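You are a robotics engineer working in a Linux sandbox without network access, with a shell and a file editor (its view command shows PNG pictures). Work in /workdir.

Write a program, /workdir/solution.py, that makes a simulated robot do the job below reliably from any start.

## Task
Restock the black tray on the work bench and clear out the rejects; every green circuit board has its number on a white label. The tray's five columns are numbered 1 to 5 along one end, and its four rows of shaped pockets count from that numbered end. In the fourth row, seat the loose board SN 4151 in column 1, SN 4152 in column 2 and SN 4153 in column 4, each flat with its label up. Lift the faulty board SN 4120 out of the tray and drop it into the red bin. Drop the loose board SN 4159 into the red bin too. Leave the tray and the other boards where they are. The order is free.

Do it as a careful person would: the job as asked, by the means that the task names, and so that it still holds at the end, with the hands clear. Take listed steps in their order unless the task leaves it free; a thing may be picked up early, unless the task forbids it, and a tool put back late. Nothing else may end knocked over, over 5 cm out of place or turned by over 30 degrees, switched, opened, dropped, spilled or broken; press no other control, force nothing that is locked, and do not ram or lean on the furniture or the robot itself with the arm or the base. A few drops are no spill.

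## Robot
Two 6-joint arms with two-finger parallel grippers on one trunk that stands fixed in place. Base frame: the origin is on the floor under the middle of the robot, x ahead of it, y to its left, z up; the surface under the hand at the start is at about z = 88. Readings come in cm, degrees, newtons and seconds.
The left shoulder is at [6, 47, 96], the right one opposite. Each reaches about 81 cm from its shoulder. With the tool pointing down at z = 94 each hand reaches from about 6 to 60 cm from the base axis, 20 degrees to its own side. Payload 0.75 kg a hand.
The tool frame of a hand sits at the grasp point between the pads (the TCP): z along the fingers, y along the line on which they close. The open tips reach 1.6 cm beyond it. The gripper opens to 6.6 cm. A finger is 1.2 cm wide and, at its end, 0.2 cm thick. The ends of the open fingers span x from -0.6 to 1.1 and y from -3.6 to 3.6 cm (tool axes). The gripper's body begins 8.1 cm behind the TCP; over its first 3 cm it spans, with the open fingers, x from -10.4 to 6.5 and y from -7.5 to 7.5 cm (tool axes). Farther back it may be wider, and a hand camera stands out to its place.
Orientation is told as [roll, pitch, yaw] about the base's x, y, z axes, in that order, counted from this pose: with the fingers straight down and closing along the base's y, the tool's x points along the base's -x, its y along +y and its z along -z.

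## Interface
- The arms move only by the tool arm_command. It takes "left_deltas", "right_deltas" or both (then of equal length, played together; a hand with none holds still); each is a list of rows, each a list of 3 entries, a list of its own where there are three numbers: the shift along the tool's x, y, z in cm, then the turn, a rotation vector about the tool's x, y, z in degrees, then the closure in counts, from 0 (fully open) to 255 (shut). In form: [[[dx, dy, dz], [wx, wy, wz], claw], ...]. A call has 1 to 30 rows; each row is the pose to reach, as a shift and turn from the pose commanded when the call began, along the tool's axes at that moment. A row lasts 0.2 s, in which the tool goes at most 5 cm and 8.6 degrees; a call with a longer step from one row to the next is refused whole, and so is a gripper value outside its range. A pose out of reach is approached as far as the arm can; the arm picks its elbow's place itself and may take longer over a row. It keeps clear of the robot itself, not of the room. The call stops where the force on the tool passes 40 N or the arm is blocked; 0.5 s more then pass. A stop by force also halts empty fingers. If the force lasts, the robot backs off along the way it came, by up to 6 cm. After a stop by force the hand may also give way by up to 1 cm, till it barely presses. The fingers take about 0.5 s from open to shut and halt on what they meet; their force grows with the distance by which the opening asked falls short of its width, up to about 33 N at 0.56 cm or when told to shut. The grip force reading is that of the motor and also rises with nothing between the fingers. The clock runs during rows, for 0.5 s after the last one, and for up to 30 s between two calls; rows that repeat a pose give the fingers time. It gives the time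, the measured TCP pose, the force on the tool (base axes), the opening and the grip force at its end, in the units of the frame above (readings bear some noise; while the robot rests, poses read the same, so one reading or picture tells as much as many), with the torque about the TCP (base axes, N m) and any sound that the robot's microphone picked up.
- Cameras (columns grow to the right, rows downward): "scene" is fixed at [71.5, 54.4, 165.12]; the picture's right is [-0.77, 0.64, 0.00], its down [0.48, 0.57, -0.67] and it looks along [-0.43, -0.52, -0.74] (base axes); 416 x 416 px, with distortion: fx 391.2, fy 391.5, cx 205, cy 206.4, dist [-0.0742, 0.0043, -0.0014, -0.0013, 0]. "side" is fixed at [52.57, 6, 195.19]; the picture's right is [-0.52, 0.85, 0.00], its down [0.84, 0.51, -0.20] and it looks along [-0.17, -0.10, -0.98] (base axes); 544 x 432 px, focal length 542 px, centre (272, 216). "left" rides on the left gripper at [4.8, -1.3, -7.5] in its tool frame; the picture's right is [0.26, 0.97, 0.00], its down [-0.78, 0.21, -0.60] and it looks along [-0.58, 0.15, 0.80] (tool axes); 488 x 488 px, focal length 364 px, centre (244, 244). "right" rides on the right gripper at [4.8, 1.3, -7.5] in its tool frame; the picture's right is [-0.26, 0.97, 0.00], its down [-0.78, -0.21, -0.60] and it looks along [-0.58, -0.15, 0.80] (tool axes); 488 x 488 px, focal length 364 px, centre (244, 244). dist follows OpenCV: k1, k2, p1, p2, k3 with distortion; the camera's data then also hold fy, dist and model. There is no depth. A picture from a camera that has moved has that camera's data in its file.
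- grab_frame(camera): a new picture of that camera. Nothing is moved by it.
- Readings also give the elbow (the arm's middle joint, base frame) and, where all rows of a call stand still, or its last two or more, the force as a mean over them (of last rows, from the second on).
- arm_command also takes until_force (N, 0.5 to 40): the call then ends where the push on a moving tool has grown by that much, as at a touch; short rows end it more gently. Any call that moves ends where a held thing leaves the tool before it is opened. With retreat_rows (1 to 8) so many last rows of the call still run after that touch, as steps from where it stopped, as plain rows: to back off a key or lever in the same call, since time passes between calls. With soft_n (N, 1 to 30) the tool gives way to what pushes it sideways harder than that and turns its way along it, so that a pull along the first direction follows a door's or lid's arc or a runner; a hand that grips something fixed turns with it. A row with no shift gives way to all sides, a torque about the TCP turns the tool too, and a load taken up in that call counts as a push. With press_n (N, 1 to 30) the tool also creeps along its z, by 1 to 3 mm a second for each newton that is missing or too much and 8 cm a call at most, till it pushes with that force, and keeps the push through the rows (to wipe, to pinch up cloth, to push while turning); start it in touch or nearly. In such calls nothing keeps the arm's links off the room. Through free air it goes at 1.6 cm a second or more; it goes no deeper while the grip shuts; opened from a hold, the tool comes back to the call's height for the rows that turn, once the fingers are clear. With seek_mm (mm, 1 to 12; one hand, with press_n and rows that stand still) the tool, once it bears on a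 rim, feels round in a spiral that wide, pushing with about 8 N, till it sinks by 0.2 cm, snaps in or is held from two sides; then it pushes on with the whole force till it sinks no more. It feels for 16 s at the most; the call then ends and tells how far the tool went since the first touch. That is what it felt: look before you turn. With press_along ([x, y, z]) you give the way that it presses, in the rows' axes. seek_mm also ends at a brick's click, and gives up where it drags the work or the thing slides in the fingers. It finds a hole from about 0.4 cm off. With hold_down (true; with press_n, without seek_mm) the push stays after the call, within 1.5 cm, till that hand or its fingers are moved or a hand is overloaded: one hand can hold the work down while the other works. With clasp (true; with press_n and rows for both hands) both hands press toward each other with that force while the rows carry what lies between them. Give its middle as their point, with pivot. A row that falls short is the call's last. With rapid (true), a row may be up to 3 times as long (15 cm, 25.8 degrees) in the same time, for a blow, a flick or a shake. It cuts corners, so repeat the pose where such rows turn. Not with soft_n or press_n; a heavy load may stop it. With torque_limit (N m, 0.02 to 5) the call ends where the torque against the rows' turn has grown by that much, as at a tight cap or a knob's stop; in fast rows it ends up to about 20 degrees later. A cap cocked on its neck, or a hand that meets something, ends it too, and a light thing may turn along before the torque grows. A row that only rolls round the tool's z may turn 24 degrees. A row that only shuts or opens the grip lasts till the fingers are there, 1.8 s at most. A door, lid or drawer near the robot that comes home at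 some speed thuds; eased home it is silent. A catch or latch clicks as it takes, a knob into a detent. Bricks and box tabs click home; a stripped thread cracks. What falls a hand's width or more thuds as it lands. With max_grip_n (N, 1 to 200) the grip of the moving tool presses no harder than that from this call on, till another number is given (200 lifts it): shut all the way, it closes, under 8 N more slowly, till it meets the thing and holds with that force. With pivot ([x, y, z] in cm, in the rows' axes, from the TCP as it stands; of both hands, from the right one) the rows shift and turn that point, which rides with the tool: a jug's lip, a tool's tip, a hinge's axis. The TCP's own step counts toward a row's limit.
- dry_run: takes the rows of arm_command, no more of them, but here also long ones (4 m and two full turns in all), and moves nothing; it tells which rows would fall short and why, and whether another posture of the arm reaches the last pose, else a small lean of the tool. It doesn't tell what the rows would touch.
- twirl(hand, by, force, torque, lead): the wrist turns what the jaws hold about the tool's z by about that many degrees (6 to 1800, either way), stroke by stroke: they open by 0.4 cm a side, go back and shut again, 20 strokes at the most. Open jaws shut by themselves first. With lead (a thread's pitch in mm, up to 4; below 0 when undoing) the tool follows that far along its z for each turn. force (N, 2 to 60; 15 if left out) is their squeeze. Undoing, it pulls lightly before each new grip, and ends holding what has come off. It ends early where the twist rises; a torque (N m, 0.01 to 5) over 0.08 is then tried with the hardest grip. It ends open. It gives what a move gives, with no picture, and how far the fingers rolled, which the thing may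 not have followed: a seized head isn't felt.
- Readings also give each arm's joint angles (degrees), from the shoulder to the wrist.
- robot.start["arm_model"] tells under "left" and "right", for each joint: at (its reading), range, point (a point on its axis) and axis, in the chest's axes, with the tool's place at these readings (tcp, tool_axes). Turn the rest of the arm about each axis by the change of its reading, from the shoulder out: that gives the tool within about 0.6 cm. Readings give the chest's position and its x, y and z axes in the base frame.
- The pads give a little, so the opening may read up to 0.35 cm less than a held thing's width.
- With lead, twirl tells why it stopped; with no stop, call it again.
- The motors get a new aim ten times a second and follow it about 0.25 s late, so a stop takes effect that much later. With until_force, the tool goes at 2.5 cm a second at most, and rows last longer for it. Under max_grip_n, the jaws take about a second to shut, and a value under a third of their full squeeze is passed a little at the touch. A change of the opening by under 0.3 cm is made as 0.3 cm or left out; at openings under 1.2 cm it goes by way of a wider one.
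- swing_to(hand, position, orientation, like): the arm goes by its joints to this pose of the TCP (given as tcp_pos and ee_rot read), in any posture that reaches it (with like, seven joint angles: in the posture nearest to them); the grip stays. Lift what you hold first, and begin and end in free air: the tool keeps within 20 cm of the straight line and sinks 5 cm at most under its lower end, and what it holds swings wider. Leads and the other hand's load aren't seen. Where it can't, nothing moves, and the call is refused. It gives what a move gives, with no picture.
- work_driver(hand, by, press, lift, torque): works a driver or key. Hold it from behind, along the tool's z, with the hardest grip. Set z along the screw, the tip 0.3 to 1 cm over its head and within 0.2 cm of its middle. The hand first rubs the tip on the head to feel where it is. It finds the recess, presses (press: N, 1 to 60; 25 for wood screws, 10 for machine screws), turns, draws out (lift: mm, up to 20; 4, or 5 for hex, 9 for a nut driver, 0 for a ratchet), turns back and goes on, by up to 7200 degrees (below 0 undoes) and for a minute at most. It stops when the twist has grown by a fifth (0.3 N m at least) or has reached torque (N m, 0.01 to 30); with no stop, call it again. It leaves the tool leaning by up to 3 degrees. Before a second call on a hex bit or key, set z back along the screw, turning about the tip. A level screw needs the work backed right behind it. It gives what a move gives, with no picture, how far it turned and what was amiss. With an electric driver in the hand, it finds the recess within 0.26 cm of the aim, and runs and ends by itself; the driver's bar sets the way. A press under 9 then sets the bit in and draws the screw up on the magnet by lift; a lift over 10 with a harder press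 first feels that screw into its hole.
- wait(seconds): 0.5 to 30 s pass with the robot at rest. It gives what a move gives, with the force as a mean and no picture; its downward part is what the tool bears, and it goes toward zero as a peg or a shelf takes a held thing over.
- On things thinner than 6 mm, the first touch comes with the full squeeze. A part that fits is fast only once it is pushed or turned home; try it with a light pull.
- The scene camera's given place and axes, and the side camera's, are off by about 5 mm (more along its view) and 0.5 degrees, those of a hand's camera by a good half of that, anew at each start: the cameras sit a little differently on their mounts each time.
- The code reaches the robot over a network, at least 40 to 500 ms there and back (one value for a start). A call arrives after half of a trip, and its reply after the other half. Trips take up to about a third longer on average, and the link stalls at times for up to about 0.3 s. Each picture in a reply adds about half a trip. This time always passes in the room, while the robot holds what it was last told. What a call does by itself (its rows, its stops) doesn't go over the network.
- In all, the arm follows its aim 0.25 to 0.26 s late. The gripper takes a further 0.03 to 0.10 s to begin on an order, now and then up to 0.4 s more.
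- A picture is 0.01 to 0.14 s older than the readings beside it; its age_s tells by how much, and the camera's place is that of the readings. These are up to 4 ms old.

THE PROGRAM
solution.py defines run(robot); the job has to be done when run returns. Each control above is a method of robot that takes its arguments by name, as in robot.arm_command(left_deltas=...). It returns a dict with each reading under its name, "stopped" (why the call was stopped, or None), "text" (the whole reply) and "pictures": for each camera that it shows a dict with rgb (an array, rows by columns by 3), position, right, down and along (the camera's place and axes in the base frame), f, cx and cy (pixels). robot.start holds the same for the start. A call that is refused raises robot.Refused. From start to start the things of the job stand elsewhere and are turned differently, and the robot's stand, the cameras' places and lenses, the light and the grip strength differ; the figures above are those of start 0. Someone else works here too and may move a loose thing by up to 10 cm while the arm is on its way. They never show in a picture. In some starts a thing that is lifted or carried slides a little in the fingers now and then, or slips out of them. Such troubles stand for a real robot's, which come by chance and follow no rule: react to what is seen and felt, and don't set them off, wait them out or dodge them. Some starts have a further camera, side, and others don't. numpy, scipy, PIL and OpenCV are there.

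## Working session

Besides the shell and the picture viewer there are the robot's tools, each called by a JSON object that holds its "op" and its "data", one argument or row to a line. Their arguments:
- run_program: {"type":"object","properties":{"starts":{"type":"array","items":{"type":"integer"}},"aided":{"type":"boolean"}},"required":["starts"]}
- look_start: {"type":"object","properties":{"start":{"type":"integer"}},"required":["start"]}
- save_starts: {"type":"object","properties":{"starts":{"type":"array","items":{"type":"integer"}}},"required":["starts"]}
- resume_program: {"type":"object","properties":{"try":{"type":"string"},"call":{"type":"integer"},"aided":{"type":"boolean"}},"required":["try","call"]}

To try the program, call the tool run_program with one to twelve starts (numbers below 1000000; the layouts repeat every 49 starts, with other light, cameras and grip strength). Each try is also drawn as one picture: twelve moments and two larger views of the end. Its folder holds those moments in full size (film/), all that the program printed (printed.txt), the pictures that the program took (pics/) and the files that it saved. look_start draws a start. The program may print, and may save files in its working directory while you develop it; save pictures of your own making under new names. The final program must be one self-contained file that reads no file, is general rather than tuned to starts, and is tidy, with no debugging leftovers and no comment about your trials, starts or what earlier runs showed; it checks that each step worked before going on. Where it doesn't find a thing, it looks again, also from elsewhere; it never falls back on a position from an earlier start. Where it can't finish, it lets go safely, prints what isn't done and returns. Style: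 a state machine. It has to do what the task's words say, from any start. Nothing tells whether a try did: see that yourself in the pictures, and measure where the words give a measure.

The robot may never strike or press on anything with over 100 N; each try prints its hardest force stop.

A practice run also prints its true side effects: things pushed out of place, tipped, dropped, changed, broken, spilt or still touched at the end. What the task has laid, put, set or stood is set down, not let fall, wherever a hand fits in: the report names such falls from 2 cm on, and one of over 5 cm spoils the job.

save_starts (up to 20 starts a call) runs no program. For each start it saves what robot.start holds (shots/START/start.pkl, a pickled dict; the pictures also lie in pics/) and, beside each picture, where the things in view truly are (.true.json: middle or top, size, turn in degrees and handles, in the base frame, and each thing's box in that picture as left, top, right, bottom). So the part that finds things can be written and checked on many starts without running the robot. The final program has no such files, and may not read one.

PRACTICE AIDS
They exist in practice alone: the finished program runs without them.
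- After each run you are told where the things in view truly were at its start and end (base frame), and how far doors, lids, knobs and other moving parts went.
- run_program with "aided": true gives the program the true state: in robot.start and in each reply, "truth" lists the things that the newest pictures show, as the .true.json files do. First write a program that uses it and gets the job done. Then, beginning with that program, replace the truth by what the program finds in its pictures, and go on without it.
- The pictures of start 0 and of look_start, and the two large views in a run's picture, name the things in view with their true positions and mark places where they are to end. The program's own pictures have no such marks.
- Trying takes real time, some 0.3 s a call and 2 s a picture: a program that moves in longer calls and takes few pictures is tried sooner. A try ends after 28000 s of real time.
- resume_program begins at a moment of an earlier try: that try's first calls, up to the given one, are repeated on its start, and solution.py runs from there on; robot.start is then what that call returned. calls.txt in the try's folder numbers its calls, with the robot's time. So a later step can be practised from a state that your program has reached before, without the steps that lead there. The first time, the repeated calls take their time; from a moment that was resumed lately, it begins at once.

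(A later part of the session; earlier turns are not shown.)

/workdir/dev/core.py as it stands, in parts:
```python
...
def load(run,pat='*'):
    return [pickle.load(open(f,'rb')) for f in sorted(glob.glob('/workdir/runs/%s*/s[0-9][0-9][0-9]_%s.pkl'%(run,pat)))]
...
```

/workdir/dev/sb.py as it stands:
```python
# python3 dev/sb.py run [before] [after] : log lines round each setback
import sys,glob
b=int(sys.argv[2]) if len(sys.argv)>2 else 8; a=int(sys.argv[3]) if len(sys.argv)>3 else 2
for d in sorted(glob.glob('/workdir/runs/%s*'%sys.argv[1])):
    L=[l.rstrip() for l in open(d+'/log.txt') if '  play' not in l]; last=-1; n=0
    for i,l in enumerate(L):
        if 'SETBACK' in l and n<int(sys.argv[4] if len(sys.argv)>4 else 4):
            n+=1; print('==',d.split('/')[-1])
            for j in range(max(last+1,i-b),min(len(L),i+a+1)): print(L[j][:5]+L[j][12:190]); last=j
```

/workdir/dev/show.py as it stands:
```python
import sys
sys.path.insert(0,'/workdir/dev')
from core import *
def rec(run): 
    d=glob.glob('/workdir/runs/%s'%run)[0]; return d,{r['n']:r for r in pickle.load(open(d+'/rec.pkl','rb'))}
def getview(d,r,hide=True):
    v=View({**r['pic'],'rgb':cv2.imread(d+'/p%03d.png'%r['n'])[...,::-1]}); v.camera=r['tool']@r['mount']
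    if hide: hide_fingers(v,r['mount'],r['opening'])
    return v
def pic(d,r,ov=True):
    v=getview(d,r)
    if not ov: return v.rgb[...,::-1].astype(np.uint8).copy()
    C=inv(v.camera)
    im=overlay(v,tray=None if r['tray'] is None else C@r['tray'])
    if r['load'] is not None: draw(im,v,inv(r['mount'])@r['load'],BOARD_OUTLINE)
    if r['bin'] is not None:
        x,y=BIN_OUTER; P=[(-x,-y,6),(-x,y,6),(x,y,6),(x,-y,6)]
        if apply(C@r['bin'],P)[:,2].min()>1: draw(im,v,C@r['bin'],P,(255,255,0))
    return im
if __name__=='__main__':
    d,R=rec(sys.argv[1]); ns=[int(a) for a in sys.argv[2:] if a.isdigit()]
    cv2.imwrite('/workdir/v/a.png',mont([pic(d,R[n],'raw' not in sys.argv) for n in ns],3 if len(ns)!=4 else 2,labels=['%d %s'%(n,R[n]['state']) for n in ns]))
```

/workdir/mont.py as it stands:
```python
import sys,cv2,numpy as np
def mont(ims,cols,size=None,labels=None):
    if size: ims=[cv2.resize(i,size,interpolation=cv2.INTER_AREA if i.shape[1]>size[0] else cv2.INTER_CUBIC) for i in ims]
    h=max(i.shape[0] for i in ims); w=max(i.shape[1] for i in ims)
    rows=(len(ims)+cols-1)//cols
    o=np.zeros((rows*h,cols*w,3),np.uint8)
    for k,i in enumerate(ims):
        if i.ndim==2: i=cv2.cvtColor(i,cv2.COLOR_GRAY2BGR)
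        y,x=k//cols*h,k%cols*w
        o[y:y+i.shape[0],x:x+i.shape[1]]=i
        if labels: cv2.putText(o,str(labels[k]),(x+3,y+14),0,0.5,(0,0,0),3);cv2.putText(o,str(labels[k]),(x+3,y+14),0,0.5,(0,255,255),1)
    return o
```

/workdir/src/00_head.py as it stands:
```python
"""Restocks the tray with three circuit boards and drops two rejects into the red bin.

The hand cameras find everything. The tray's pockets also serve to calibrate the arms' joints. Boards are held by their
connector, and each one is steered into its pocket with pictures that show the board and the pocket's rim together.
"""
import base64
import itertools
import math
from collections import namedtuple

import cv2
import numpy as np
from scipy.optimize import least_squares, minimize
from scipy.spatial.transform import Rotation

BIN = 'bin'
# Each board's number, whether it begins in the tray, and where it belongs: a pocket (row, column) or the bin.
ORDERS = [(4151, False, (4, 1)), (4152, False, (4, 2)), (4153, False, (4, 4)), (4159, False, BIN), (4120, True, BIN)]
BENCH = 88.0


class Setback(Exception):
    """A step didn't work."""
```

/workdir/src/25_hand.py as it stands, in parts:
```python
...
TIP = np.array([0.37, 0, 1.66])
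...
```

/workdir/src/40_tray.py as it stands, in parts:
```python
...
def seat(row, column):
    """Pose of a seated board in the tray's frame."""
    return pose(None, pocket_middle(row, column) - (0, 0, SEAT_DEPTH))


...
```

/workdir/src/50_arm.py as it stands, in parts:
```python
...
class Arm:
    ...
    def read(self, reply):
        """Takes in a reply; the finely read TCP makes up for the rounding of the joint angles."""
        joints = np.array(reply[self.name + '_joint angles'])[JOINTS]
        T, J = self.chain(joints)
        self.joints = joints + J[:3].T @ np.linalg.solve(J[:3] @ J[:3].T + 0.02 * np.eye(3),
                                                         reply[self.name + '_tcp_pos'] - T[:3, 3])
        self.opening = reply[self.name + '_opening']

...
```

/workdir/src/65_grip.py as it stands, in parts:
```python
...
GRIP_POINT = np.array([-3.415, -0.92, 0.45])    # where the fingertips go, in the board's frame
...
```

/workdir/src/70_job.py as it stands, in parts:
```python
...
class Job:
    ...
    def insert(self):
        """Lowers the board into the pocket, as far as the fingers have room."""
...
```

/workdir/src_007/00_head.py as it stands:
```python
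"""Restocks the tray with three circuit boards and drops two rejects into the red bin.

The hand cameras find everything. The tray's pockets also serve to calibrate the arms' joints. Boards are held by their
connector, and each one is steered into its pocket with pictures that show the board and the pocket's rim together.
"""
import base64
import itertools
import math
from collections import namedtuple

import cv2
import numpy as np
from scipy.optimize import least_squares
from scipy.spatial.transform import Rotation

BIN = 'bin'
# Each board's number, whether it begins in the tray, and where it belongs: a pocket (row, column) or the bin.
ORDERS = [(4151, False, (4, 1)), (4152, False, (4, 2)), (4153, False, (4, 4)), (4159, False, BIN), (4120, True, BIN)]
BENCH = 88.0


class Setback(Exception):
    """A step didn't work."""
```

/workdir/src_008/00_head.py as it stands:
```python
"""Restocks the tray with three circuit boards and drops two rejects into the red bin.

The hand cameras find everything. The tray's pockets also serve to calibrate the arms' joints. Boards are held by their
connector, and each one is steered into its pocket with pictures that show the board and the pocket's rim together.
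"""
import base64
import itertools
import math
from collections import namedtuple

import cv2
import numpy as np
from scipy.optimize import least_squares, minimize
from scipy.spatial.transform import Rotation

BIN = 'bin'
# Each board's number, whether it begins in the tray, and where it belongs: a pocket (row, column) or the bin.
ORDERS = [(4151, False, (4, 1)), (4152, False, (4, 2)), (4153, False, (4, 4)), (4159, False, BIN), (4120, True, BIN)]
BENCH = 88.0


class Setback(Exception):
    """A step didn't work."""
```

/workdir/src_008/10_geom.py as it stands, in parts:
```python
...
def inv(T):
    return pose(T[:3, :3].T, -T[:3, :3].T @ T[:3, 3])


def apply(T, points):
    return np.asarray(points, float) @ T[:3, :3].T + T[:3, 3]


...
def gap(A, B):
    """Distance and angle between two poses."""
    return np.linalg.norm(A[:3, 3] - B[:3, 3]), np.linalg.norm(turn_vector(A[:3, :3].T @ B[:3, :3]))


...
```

```bash
cd /workdir; for s in 5 9 16; do echo == $s; grep -n "SETBACK take some\|SETBACK take the right\|SETBACK insert" runs/010_start$s/log.txt | cut -d: -f1 | while read n; do sed -n "$((n-22)),$((n))p" runs/010_start$s/log.txt | sed 's/np.float64//g; s/play n[0-9]* .* xyz/play xyz/' | cut -c1-5,13-175 ; echo; done; done
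```

```text
== 5
 269 LIFT 4151
 270       play xyz [-0.27 -0.27 -0.76]
 271   p76 r tcp[ 49.39 -25.37  91.39] op1.62 tip@board[-0.06 -0.13  0.13] r-90[ 6.  19.9  0.1] 
 271 CARRY_TO_POCKET 4151
 272       play xyz [ 0.14 -0.15 -0.08]
 273       play xyz [ 0.01 -0.06  0.31]
 274   p77 r tcp[ 28.78 -17.19 100.03] op1.60 tray d[0.01 0.01 0.  ] 0.05 sd[0.03 0.03 0.08] tip@board[-0.06 -0.12  0.13] r-90[ 4.5 19.5  0.1] 
 274 LINE_UP 4151
 275       play xyz [-0.01  0.28  0.41]
 276       play xyz [ 0.06 -0.05 -0.03]
 277   p78 r tcp[ 28.88 -17.13  96.61] op1.60 tip@board[-0.06 -0.12  0.12] r-90[ 4.4 19.6  0. ] 
 277     errors h3.20 mean [ 0.05 -0.04  0.  ] max [0.06 0.05 0.07] zmin -0.07
 278       play xyz [-0.14 -0.05 -0.2 ]
 279       play xyz [-0.15  0.07 -0.08]
 280       play xyz [ 0.04 -0.02  0.02]
 281   p79 r tcp[ 28.96 -17.12  95.27] op1.60 tray d[ 0.03 -0.02 -0.  ] 0.06 sd[0.03 0.02 0.09] tip@board[-0.06 -0.12  0.12] r-90[ 4.2 19.7 -0. ] 
 281     errors h1.75 mean [ 0.02  0.01 -0.09] max [0.03 0.02 0.2 ] zmin -0.20
 281 INSERT 4151
 281     errors h0.00 mean [0.02 0.01 1.66] max [0.03 0.02 1.89] zmin 1.55
 282       play xyz [ 0.04 -0.08  0.18]
 283   p80 r tcp[ 28.97 -17.22  94.55] op1.60 tray d[-0.01  0.   -0.02] 0.05 sd[0.02 0.02 0.09] tip@board[-0.06 -0.12  0.12] r-90[ 4.2 19.5 -0. ] 
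 283     errors h0.00 mean [ 0.02 -0.07  0.89] max [0.05 0.14 1.2 ] zmin 0.70
 283 SETBACK insert the board does not go into the pocket

 327       play xyz [-0.18  0.07 -0.  ]
 328       play xyz [-0.09  0.08 -0.36]
 329   p93 l tcp[29.21 13.02 98.98] op2.70 tray d[-0.02  0.04 -0.04] 0.11 sd[0.02 0.02 0.04] 
 329     watch True 4120 [32.35 14.39 91.49] rpy[ 0.5  0.3 -0.5] d0.06 tip [0.05 0.04 5.41] -90[ 7.2  3.  -0.1]
 330     regrip 3.3 2.6 [ 0.16 -0.    0.04] -90[ 3.2 -0.2  0. ] [ 3.17 -0.05 11.75 11.57] in pocket [-0.05  0.12 -0.07]
 330 TAKE 4120
 331       play xyz [-0.08 -0.12 -0.44]
 332       play xyz [-0.01  0.   -0.11]
 333   p94 l tcp[29.2  13.04 96.33] op2.70 tray d[ 0.01 -0.03  0.02] 0.05 sd[0.02 0.01 0.03] 
 333     watch True 4120 [32.35 14.36 91.51] rpy[ 0.6  0.3 -0.5] d0.03 tip [ 0.18 -0.01  2.7 ] -90[2.7 0.1 0. ]
 334       play xyz [0.06 0.19 0.15]
 335       play xyz [ 0.01 -0.08  0.01]
 336       play xyz [ 0.03 -0.05  0.  ]
 337       play xyz [-0.   -0.02  0.01]
 338   p95 l tcp[29.13 13.07 94.95] op2.70 tray d[ 0.    0.01 -0.  ] 0.03 sd[0.02 0.01 0.02] 
 338     watch True 4120 [32.36 14.36 91.49] rpy[ 0.6  0.3 -0.5] d0.03 tip [ 0.12 -0.04  1.34] -90[ 2.2 -1.4  0.2]
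 339   p96 l tcp[29.13 13.07 94.95] op2.70 tray d[ 0.01  0.   -0.  ] 0.00 sd[0.02 0.01 0.02] 
 339     watch True 4120 [32.36 14.36 91.49] rpy[ 0.6  0.3 -0.5] d0.00 tip [ 0.11 -0.04  1.35] -90[ 2.2 -1.4  0.2]
 340       play xyz [ 0.   -0.02  0.6 ]
 341       play xyz [-0.01 -0.    0.62]
 342       play xyz [ 0.01 -0.01  0.5 ]
 343       play xyz [ 0.   -0.02  0.41]
 343 SETBACK take something is in the left hand's way

== 9
 234       play xyz [0.1  0.16 0.3 ]
 235       play xyz [-0.09  0.35  0.54]
 236   p78 l tcp[ 33.4   26.61 111.68] op6.60 
 236     bin True True [29.53 26.53] 89
 236     grip ('left', -90, (3.6), (2.65), array([0.15, 0.  , 0.03]), '-90[ 6.  0. -0.]', array([ 3.15, -0.05, 11.45,  8.17]))
 236 APPROACH 4120
 238       play xyz [-0.07  0.16  0.4 ]
 239       play xyz [-0.01  0.1  -0.29]
 240   p79 l tcp[29.52  9.18 99.01] op2.69 tray d[ 0.04 -0.   -0.02] 0.24 sd[0.02 0.02 0.04] 
 240     watch True 4120 [32.64 10.43 91.33] rpy[0.3 0.2 0.6] d0.05 tip [0.1  0.13 5.58] -90[5.5 0.5 0.1]
 241     regrip 3.0 2.6 [ 0.16 -0.    0.02] -90[ 3.1 -0.4  0. ] [ 3.24 -0.05 11.65  8.64] in pocket [-0.05  0.04 -0.05]
 241 TAKE 4120
 242       play xyz [-0.01 -0.06 -0.11]
 243   p80 l tcp[29.5   9.03 96.16] op2.69 tray d[-0.02 -0.01 -0.  ] 0.04 sd[0.02 0.01 0.03] 
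 243     watch True 4120 [32.62 10.41 91.3 ] rpy[0.2 0.  0.7] d0.04 tip [ 0.18 -0.03  2.76] -90[3.4 0.1 0.2]
 244       play xyz [-0.05 -0.09  0.07]
 245   p81 l tcp[29.4   9.04 94.61] op2.69 tray d[ 0.   -0.01  0.01] 0.00 sd[0.02 0.01 0.02] 
 245     watch True 4120 [32.63 10.4  91.28] rpy[ 0.1 -0.1  0.6] d0.02 tip [ 0.1  -0.04  1.22] -90[ 2.7 -0.3  0.1]
 246       play xyz [0.   0.   0.61]
 247       play xyz [0.01 0.   0.64]
 248       play xyz [ 0.02 -0.03  0.65]
 249       play xyz [ 0.02 -0.04  0.65]
 249 SETBACK take something is in the left hand's way

== 16
 137       play xyz [ 0.34 -0.1   0.06]
 138       play xyz [-0.03  0.02 -0.11]
 139   p45 r tcp[ 31.59 -50.96  93.11] op2.90 
 139     watch True 4152 [ 29.46 -48.    88.28] rpy[  0.5  -0.1 105.5] d0.04 tip [0.01 0.07 2.74] -90[-0.2  0.3 -0.2]
 140       play xyz [-0.02  0.1  -0.03]
 141       play xyz [-0.07  0.09 -0.01]
 142       play xyz [-0.06  0.07 -0.01]
 143       play xyz [-0.06  0.06 -0.01]
 144       play xyz [-0.04  0.04 -0.01]
 145   p46 r tcp[ 31.7  -50.92  91.38] op2.78 
 145     watch True 4152 [ 29.51 -48.01  88.23] rpy[  0.2  -0.3 105.5] d0.07 tip [0.07 0.05 1.08] -90[-1.   3.   0.1]
 146       play xyz [ 0.04  0.11 -0.04]
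 147       play xyz [0.01 0.1  0.01]
 148       play xyz [0.03 0.08 0.01]
 149       play xyz [0.01 0.09 0.  ]
 150       play xyz [ 0.02  0.07 -0.01]
 151       play xyz [0.   0.07 0.  ]
 152       play xyz [0.01 0.06 0.01]
 153   p47 r tcp[ 31.71 -50.93  91.4 ] op2.74 
 153     watch True 4152 [ 29.46 -48.01  88.23] rpy[  0.3  -0.1 105.4] d0.05 tip [ 0.02 -0.11  1.06] -90[-0.3 -0.7 -0. ]
 154       play xyz [ 0.14 -0.04  1.01]
 155 STOPPED stopped in row 2 (right hand): the force on the tool passed its limit at 40 N (the readings are from after the stop); the commanded pose is now the measure
 155 SETBACK take the right arm was stopped: stopped in row 2 (right hand): the force on the tool passed its limit at 40 N (the readings are from after the stop); the c

 174       play xyz [ 0.2  -0.11  0.22]
 175       play xyz [-0.01  0.05 -0.02]
 176   p52 r tcp[ 30.96 -51.09  93.05] op2.90 
 176     watch True 4152 [ 29.49 -47.97  88.23] rpy[  1.   -0.6 105.3] d0.08 tip [0.07 0.06 2.75] 90[ 0.  -0.4 -0.3]
 177       play xyz [-0.05  0.01  0.15]
 178       play xyz [-0.06  0.1   0.04]
 179       play xyz [-0.04  0.14 -0.03]
 180       play xyz [-0.03  0.12  0.01]
 181       play xyz [ 0.02  0.08 -0.01]
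 182       play xyz [ 0.04  0.06 -0.02]
 183   p53 r tcp[ 31.09 -51.08  91.41] op2.74 
 183     watch True 4152 [ 29.57 -48.03  88.24] rpy[  0.7  -0.4 105.4] d0.09 tip [0.14 0.02 1.06] 90[ 1.6 -2.9  0.1]
 184       play xyz [-0.04  0.12 -0.05]
 185       play xyz [-0.03  0.1  -0.  ]
 186       play xyz [ 0.01  0.09 -0.01]
 187       play xyz [0.02 0.09 0.01]
 188       play xyz [ 0.01  0.08 -0.01]
 189       play xyz [ 0.01  0.08 -0.  ]
 190       play xyz [0.01 0.07 0.  ]
 191   p54 r tcp[ 31.01 -51.1   91.36] op2.66 
 191     watch True 4152 [ 29.52 -48.04  88.23] rpy[  0.9  -0.5 105.4] d0.05 tip [ 0.07 -0.03  1.05] 90[-0.4  0.5  0.1]
 192 STOPPED stopped in row 4 (right hand): the force on the tool passed its limit at 40 N (the readings are from after the stop); the commanded pose is now the measure
 192 SETBACK take the right arm was stopped: stopped in row 4 (right hand): the force on the tool passed its limit at 40 N (the readings are from after the stop); the c
```

```bash
cd /workdir && python3 dev/show.py 010_start16 42 43 44 45 47 56 raw; cat > dev/t25.py <<'EOF'
# outer finger in the pocket when 4120 is taken
import sys; sys.path.insert(0,'/workdir/dev')
from core import *
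exec(open('/workdir/src/00_head.py').read())
for f in ('50_arm','60_scene','65_grip'): exec(compile(open('/workdir/src/%s.py'%f).read(),f,'exec'))
for d in sorted(glob.glob('/workdir/runs/00[89]*')+glob.glob('/workdir/runs/01*')):
    R=pickle.load(open(d+'/rec.pkl','rb')); rows=[]
    for i,r in enumerate(R):
        if r['state']=='take':
            P=r['tray']@seat(4,5); I=inv(P)@r['tool']
            if np.linalg.norm(apply(I,TIP)-GRIP_POINT)>2 or abs(I[0,1])<0.9: continue
            s=-1 if I[0,1]>0 else 1
            tip=apply(I,TIP+(0,s*r['opening']/2,0)); B=min((b for b,n in r['boards']),key=lambda b:gap(b,P)[0])
            rows.append('x%.2f z%.2f g%.2f%s'%(tip[0],tip[2],-4.27+(inv(P)@B)[0,3]-tip[0],'' if i+1<len(R) and R[i+1]['state']=='take' else ' '+R[i+1]['state'][:4].upper()))
    print(d.split('/')[-1],' | '.join(rows))
EOF
python3 dev/t25.py
```

```text
008_start0 x-4.58 z1.58 g0.24 | x-4.46 z0.35 g0.17 LIFT
008_start10 x-4.85 z1.70 g0.53 | x-4.82 z1.09 g0.54 INSP | x-4.69 z1.35 g0.41 | x-4.54 z0.38 g0.28 LIFT
008_start12 
008_start15 x-4.63 z1.54 g0.32 | x-4.46 z0.33 g0.16 LIFT
008_start2 x-4.92 z1.37 g0.62 | x-4.78 z1.55 g0.48 | x-4.53 z0.55 g0.24 | x-4.86 z0.36 g0.52 | x-4.99 z0.35 g0.34 LIFT
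008_start23 x-4.61 z1.28 g0.30 | x-4.58 z1.65 g0.29 | x-4.45 z0.44 g0.19 LIFT
008_start36 x-4.60 z1.59 g0.26 | x-4.43 z0.24 g0.13 LIFT
008_start6 x-4.62 z1.43 g0.34 | x-4.38 z0.22 g0.11 LIFT
009_start1 x-4.52 z1.42 g0.20 | x-4.49 z0.43 g0.22 LIFT
009_start10 x-4.74 z1.38 g0.39 INSP | x-4.57 z1.14 g0.33 | x-4.45 z0.27 g0.17 LIFT
009_start11 x-4.53 z1.48 g0.21 | x-4.40 z0.31 g0.10 LIFT
009_start12 x-4.67 z1.78 g0.38 | x-4.51 z0.40 g0.26 LIFT
009_start14 x-4.59 z1.57 g0.29 | x-4.39 z0.21 g0.10 LIFT
009_start3 x-4.57 z1.38 g0.26 | x-4.45 z0.38 g0.11 LIFT
009_start31 x-5.01 z1.83 g0.70 | x-5.09 z1.11 g0.74 INSP | x-5.16 z1.50 g0.80 INSP | x-4.58 z1.63 g0.25 | x-4.40 z0.22 g0.10 | x-4.41 z0.26 g0.13 LIFT
009_start32 x-4.68 z1.66 g0.36 | x-4.50 z1.37 g0.22 | x-4.44 z0.40 g0.13 SEEK | x-4.63 z1.44 g0.32 | x-4.36 z0.21 g0.08 LIFT
009_start38 x-4.62 z1.42 g0.28 | x-4.48 z0.51 g0.18 LIFT
009_start7 x-5.00 z1.75 g0.67 INSP | x-4.63 z1.51 g0.31 INSP | x-4.63 z1.58 g0.28 | x-4.46 z0.39 g0.16 LIFT
010_start13 x-4.60 z1.62 g0.27 | x-4.48 z0.28 g0.19 | x-4.49 z0.28 g0.20 LIFT
010_start16 x-4.57 z1.57 g0.28 | x-4.51 z0.44 g0.21 LIFT
010_start17 x-4.58 z1.75 g0.26 | x-4.53 z0.40 g0.23 LIFT
010_start18 x-4.61 z1.60 g0.30 | x-4.49 z0.46 g0.20 LIFT
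010_start19 x-4.54 z1.67 g0.21 | x-4.51 z0.48 g0.20 LIFT
010_start20 x-4.66 z1.81 g0.33 | x-4.57 z0.48 g0.24 SEEK | x-4.47 z1.68 g0.24 | x-4.47 z0.34 g0.24 LIFT
010_start21 x-4.56 z1.38 g0.23 | x-4.50 z0.37 g0.22 LIFT
010_start22 x-4.67 z1.49 g0.36 | x-4.58 z0.55 g0.28 LIFT
010_start4 x-4.72 z1.42 g0.41 | x-4.56 z0.45 g0.29 LIFT
010_start5 x-4.69 z1.77 g0.36 | x-4.70 z1.77 g0.36 INSP | x-4.59 z1.62 g0.26 | x-4.64 z0.35 g0.32 LIFT
010_start8 x-4.61 z1.54 g0.31 | x-4.44 z0.26 g0.13 LIFT
010_start9 x-4.69 z1.64 g0.37 INSP | x-4.59 z1.52 g0.34 | x-4.50 z0.37 g0.27 LIFT
```

View /workdir/v/a.png

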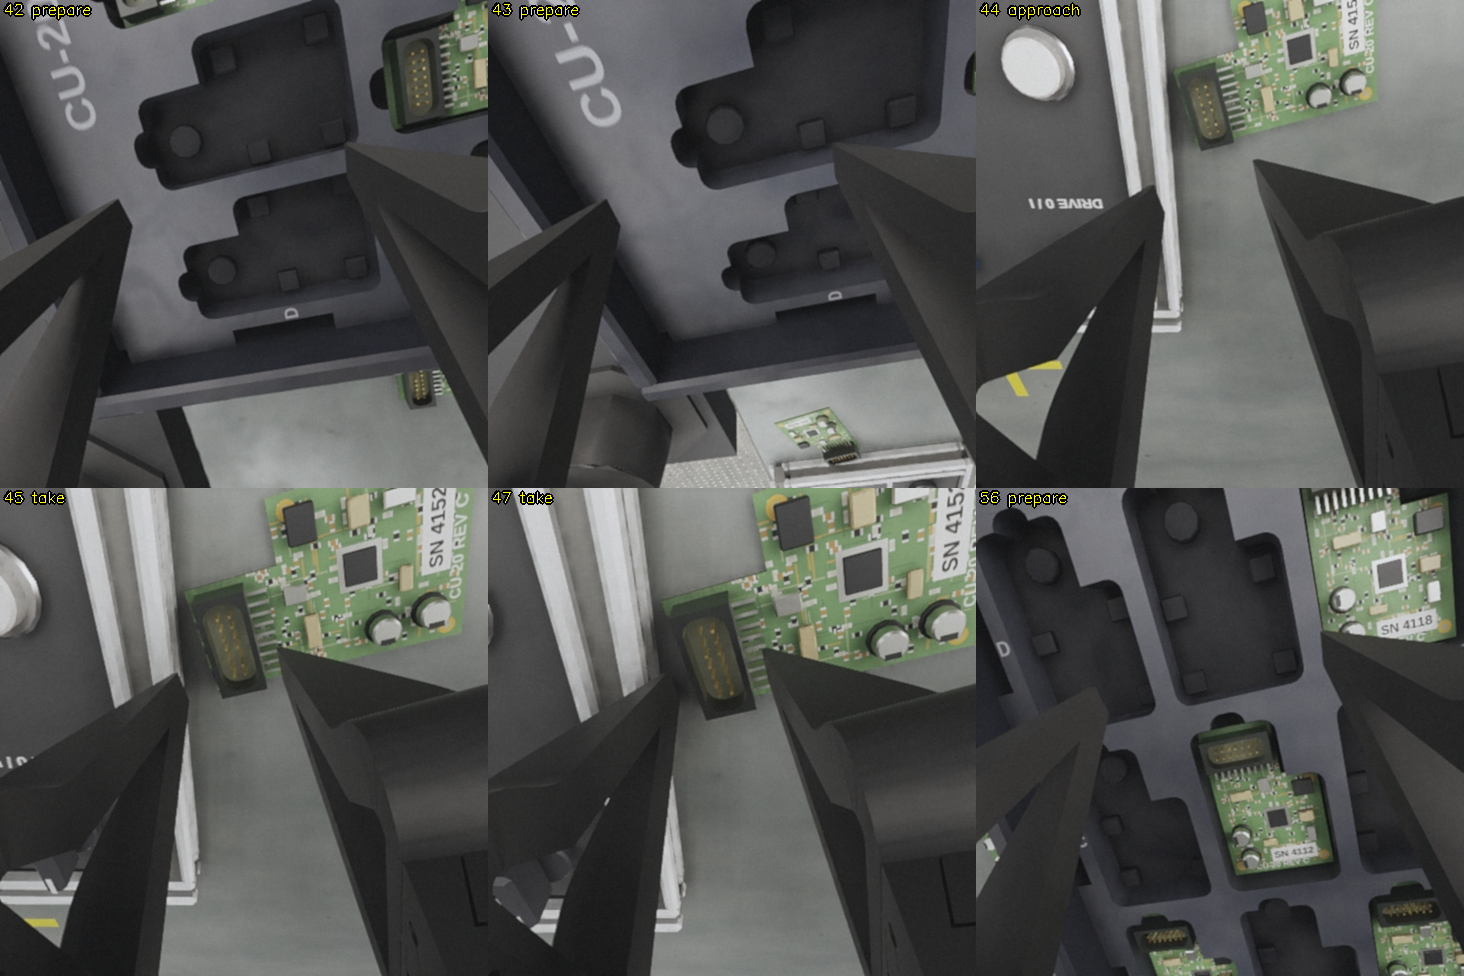

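```bash
cd /workdir && ls runs/010_start16 | grep -v "^p[0-9]"; sed -n 137,158p runs/010_start16/calls.txt | cut -c1-220; cat > dev/t26.py <<'EOF'
import sys; sys.path.insert(0,'/workdir/dev')
from core import *
for d in sorted(glob.glob('/workdir/runs/009*')+glob.glob('/workdir/runs/01*')):
    R=pickle.load(open(d+'/rec.pkl','rb')); rows=[]
    for i,r in enumerate(R):
        if r['state']=='approach': o=r['opening']; ch=[]
        if r['state']=='take':
            ch.append(r['opening']-o)
            if R[i+1]['state']!='take': rows.append(' '.join('%d'%round(100*c) for c in ch)+('' if R[i+1]['state']=='lift' else ' '+R[i+1]['state'][:4].upper()))
    print(d.split('/')[-1],' | '.join(rows))
EOF
python3 dev/t26.py
```

```text
calls.txt
film
film.png
log.txt
pics
printed.txt
rec.pkl
solution.py
137 300.6 s arm_command
138 302.1 s arm_command
139 302.3 s grab_frame
140 304.5 s arm_command
141 305.7 s arm_command
142 307.0 s arm_command
143 308.3 s arm_command
144 309.6 s arm_command
145 309.7 s grab_frame
146 311.5 s arm_command
147 312.8 s arm_command
148 314.1 s arm_command
149 315.3 s arm_command
150 316.6 s arm_command
151 317.9 s arm_command
152 319.1 s arm_command
153 319.3 s grab_frame
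154 321.3 s arm_command
155 322.3 s arm_command
156 324.5 s arm_command
157 327.0 s arm_command
158 329.5 s arm_command
009_start1 0 0 0 | 0 0 0 | 0 0 0 | 0 0 0 0 | 0 0 -6
009_start10 0 0 0 0 | 0 0 0 | 0 0 0 | 0 0 0 | 0 0 INSP | 0 0 -11
009_start11 0 0 0 | 0 0 0 | 0 0 0 | 0 0 0 | 0 0 -14
009_start12 0 0 0 | 0 0 0 | 0 0 0 | 0 0 0 0 | 0 0 -7
009_start14 0 0 0 | 0 0 0 | 0 0 0 | 0 0 0 | 0 0 -13
009_start3 0 0 1 | 0 INSP | 0 0 0 | 0 0 0 | 0 0 0 | 0 0 -9
009_start31 0 0 0 | 0 0 0 | 0 0 0 | 0 0 0 | 0 0 9 INSP | 0 0 INSP | 0 0 INSP | 0 0 INSP | 0 0 -9 -11
009_start32 0 INSP | 0 0 0 | 0 0 0 0 | 0 0 0 0 0 | 0 0 0 | 0 0 0 | 0 0 0 -3 SEEK | 0 0 -15
009_start38 0 0 0 | 0 0 0 | 0 0 0 | 0 0 0 0 | 0 0 0 | 0 0 -6
009_start7 0 0 0 | 0 0 0 | 0 0 0 | 0 0 0 | 0 0 0 | 0 0 INSP | 0 0 INSP | 0 0 INSP | 0 0 -3
010_start13 0 0 0 0 | 0 0 0 0 | 0 0 0 | 0 0 0 | 0 0 -7 -10
010_start16 0 0 0 | 0 0 0 | 0 -12 -16 INSP | 0 -16 -24 INSP | 0 0 0 0 | 0 0 0 | 0 0 -2
010_start17 0 0 0 | 0 0 0 | 0 0 0 | 0 0 0 | 0 0 -3
010_start18 0 0 -2 | 0 0 0 | 0 0 0 | 0 0 0 | 0 0 -8
010_start19 0 0 0 | 0 0 0 | 0 0 0 | 0 0 0 | 0 0 -2
010_start20 0 0 0 | 0 0 0 | 0 0 0 0 | 0 0 0 0 | 0 0 0 SEEK | 0 0 -2 | 0 0 0
010_start21 0 0 0 | 0 0 0 | 0 0 0 0 0 | 0 0 0 | 0 0 -3
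010_start22 0 0 0 | 0 0 0 | 0 0 0 | 0 0 0 | 0 0 -2
010_start4 0 0 0 | 0 0 0 | 0 0 0 | 0 0 0 0 | 0 0 -9
010_start5 0 0 0 | 0 0 0 | 0 0 0 | 0 0 0 | 0 0 0 | 0 0 0 INSP | 0 0 0
010_start8 0 0 0 0 0 | 0 0 0 0 | 0 0 0 | 0 0 0 | 0 0 -7
010_start9 0 0 0 | 0 0 0 | 0 0 0 | 0 INSP | 0 0 0 | 0 0 INSP | 0 0 0
```

```bash
cd /workdir && python3 dev/sb.py 010_start18 8 0 | cut -c1-170; grep -v "  play" runs/010_start20/log.txt | awk '/SETBACK carry_to_bin/ && !f {f=1; start=NR} {a[NR]=$0} END {for(i=start-3;i<start+62;i++) print substr(a[i],1,5) substr(a[i],13,130)}' | sed 's/np.float64//g'
```

```text
== 010_start18
 217   p68 r tcp[ 31.98 -15.55  96.51] op1.61 tray d[-0.01  0.01  0.01] 0.05 sd[0.02 0.02 0.06] tip@board[-0.04  0.04 -0.17] r-90[-0.  -0.5  0. ]
 217     errors h3.20 mean [-0.08  0.16  0.08] max [0.08 0.16 0.12] zmin 0.03
 221   p69 r tcp[ 32.11 -15.58  95.25] op1.61 tray d[-0.03 -0.02 -0.01] 0.06 sd[0.02 0.02 0.05] tip@board[-0.04  0.04 -0.18] r-90[-0.1 -0.4 -0. ]
 221     errors h1.75 mean [0.03 0.05 0.13] max [0.04 0.08 0.34] zmin -0.07
 221 INSERT 4152
 221     errors h0.00 mean [0.03 0.05 1.88] max [0.04 0.08 2.09] zmin 1.68
 223   p70 r tcp[ 32.12 -15.57  94.2 ] op1.61 tray d[ 0.01 -0.01 -0.03] 0.14 sd[0.02 0.03 0.05] tip@board[-0.04  0.04 -0.17] r-90[ 0.1 -0.4  0. ]
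 223     errors h0.00 mean [-0.    0.06  0.77] max [0.01 0.06 1.1 ] zmin 0.46
 223 SETBACK insert the board does not go into the pocket
 293   p91 l tcp[29.02  7.45 94.6 ] op1.62 tray d[-0.02  0.01 -0.02] 0.04 sd[0.02 0.03 0.02] tip@board[-0.04 -0.02 -0.17] r-90[ 2.2 -0.
 293 CARRY_TO_BIN 4120
 295 STOPPED stopped in row 12 (left hand): the held thing left the tool; the commanded pose is now the measured one
 295 SETBACK carry_to_bin the left arm was stopped: stopped in row 12 (left hand): the held thing left the tool; the commanded pose is 
 295 RECOVER 4120
 297 SEEK 4120
 300   p92 l tcp[ 31.04  12.88 107.55] op6.56 tray d[ 0.1  -0.09  0.07] 0.23 sd[0.03 0.03 0.08] 
 300     scan [((30.8, 17.4, 94.8), 37, 4120)] [(2, 5), (2, 4), (2, 3), (4, 3), (4, 2), (4, 1), (3, 5), (3, 2), (4, 4), (1, 5), (1, 4),
 300 INSPECT 4120
 302   p93 l tcp[ 32.92  14.8  101.31] op6.56 tray d[-0.01 -0.    0.01] 0.25 sd[0.03 0.03 0.08] 
 302     watch True 4120 [30.76 17.38 94.82] rpy[-12.9   9.8  37.4] d0.05 tip [ 2.7  -2.58  3.88] -90[-9.8 32.7 -0.6]
 302 PREPARE 4120
 304   p94 l tcp[ 33.38  24.13 111.53] op6.56 
 304     bin False False [29.1  24.42] 90
 307   p95 l tcp[ 28.34  20.28 111.74] op6.56 tray d[ 0.03 -0.01 -0.03] 0.28 sd[0.05 0.06 0.14] 
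 307     bin False False [28.96 24.47] 90
 311   p96 l tcp[ 30.89  28.29 111.97] op6.56 
 311     bin False False [29.09 24.44] 90
 314   p97 l tcp[ 25.59  26.4  117.85] op6.56 tray d[ 0.01 -0.03  0.04] 0.06 sd[0.08 0.1  0.18] 
 314     bin False False [29.42 24.5 ] 90
 314 SETBACK prepare the bin is not in sight
 314 RECOVER 4120
 315 SEARCH 4120
 317   p98 l tcp[ 33.65  23.82 111.67] op6.56 tray d[ 0.09  0.01 -0.05] 0.32 sd[0.08 0.1  0.23] 
 317     bin False False [29.07 24.29] 90
 320   p99 l tcp[ 28.29  20.1  111.71] op6.56 tray d[-0.06 -0.01  0.04] 0.27 sd[0.05 0.06 0.16] 
 320     bin False False [29.14 24.36] 90
 324   p100 l tcp[ 31.11  28.2  111.84] op6.56 
 324     bin False False [29.04 24.48] 90
 327   p101 l tcp[ 25.53  26.41 117.81] op6.56 tray d[-0.01  0.03  0.03] 0.11 sd[0.08 0.1  0.19] 
 327     bin False False [29.39 24.5 ] 90
 329   p102 l tcp[ 34.57  23.02 113.16] op6.56 tray d[ 0.06 -0.05  0.08] 0.13 sd[0.06 0.09 0.24] 
 329     bin False False [26.84 26.81] -1
 329     scan [((30.9, 17.3, 94.7), 37, 4120), ((29.1, 23.6, 88.5), -90, None)] [(2, 5), (2, 4), (2, 3), (4, 3), (4, 2), (4, 1), (3, 5)
 329 SEARCH 4120
 331   p103 l tcp[ 30.94  26.03 111.77] op6.56 
 331     bin True True [29.32 24.52] 90
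 331 INSPECT 4120
 333   p104 l tcp[ 32.9   14.82 101.12] op6.56 tray d[-0.08  0.05 -0.06] 0.16 sd[0.03 0.03 0.1 ] 
 333     watch True 4120 [30.76 17.38 94.78] rpy[-12.9   9.8  37.4] d0.14 tip [ 2.73 -2.52  3.75] -90[-10.1  33.1  -0.6]
 333 PREPARE 4120
 335   p105 l tcp[ 33.51  23.88 111.51] op6.56 
 335     bin False False [29.22 24.39] 89
 338   p106 l tcp[ 28.42  20.18 111.73] op6.56 tray d[ 0.05  0.01 -0.01] 0.18 sd[0.05 0.06 0.14] 
 338     bin False False [28.96 24.36] 90
 342   p107 l tcp[ 30.95  28.22 111.93] op6.56 
 342     bin False False [29.1  24.45] 90
 345   p108 l tcp[ 25.56  26.37 117.91] op6.56 tray d[ 0.   -0.02  0.03] 0.12 sd[0.08 0.1  0.18] 
 345     bin False False [29.21 24.47] 91
 345 SETBACK prepare the bin is not in sight
 345 RECOVER 4120
 346 SEARCH 4120
 348   p109 l tcp[ 33.4   23.84 111.76] op6.56 tray d[ 0.05 -0.   -0.06] 0.26 sd[0.08 0.1  0.23] 
 348     bin False False [29.05 24.5 ] 90
 351   p110 l tcp[ 28.26  20.29 111.75] op6.56 tray d[-0.04  0.01  0.05] 0.18 sd[0.05 0.06 0.16] 
 351     bin False False [29.1  24.45] 90
 355   p111 l tcp[ 31.11  28.23 111.88] op6.56 
 355     bin False False [29.29 24.51] 90
 358   p112 l tcp[ 25.79  26.48 117.87] op6.56 tray d[ 0.02 -0.05  0.04] 0.11 sd[0.08 0.1  0.19] 
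 358     bin False False [29.24 24.37] 90
 361     mount 10 (array([ 0.54,  0.37, -0.08]), array([ 0.2 , -0.06,  0.47]))
 361     cal [ 0.36 -0.61  0.88  0.58 -0.09 -5.75] [ 0.18  0.14 -0.13 -0.55  2.37 -1.79] 88.13 rms 0.44 [49.44 -6.38 92.37] rpy[ 0.  -0
 361   p113 r tcp[ 38.1  -35.62 112.07] op6.59 tray d[-0.76  0.16  0.14] 0.53 sd[0.06 0.14 0.41] 
 361     scan [((28.9, 23.7, 88.6), -91, None), ((30.5, 17.5, 95.0), 37, 4120)] [(2, 5), (2, 4), (2, 3), (4, 3), (4, 2), (4, 1), (3, 5)
 361 SEARCH 4120
```

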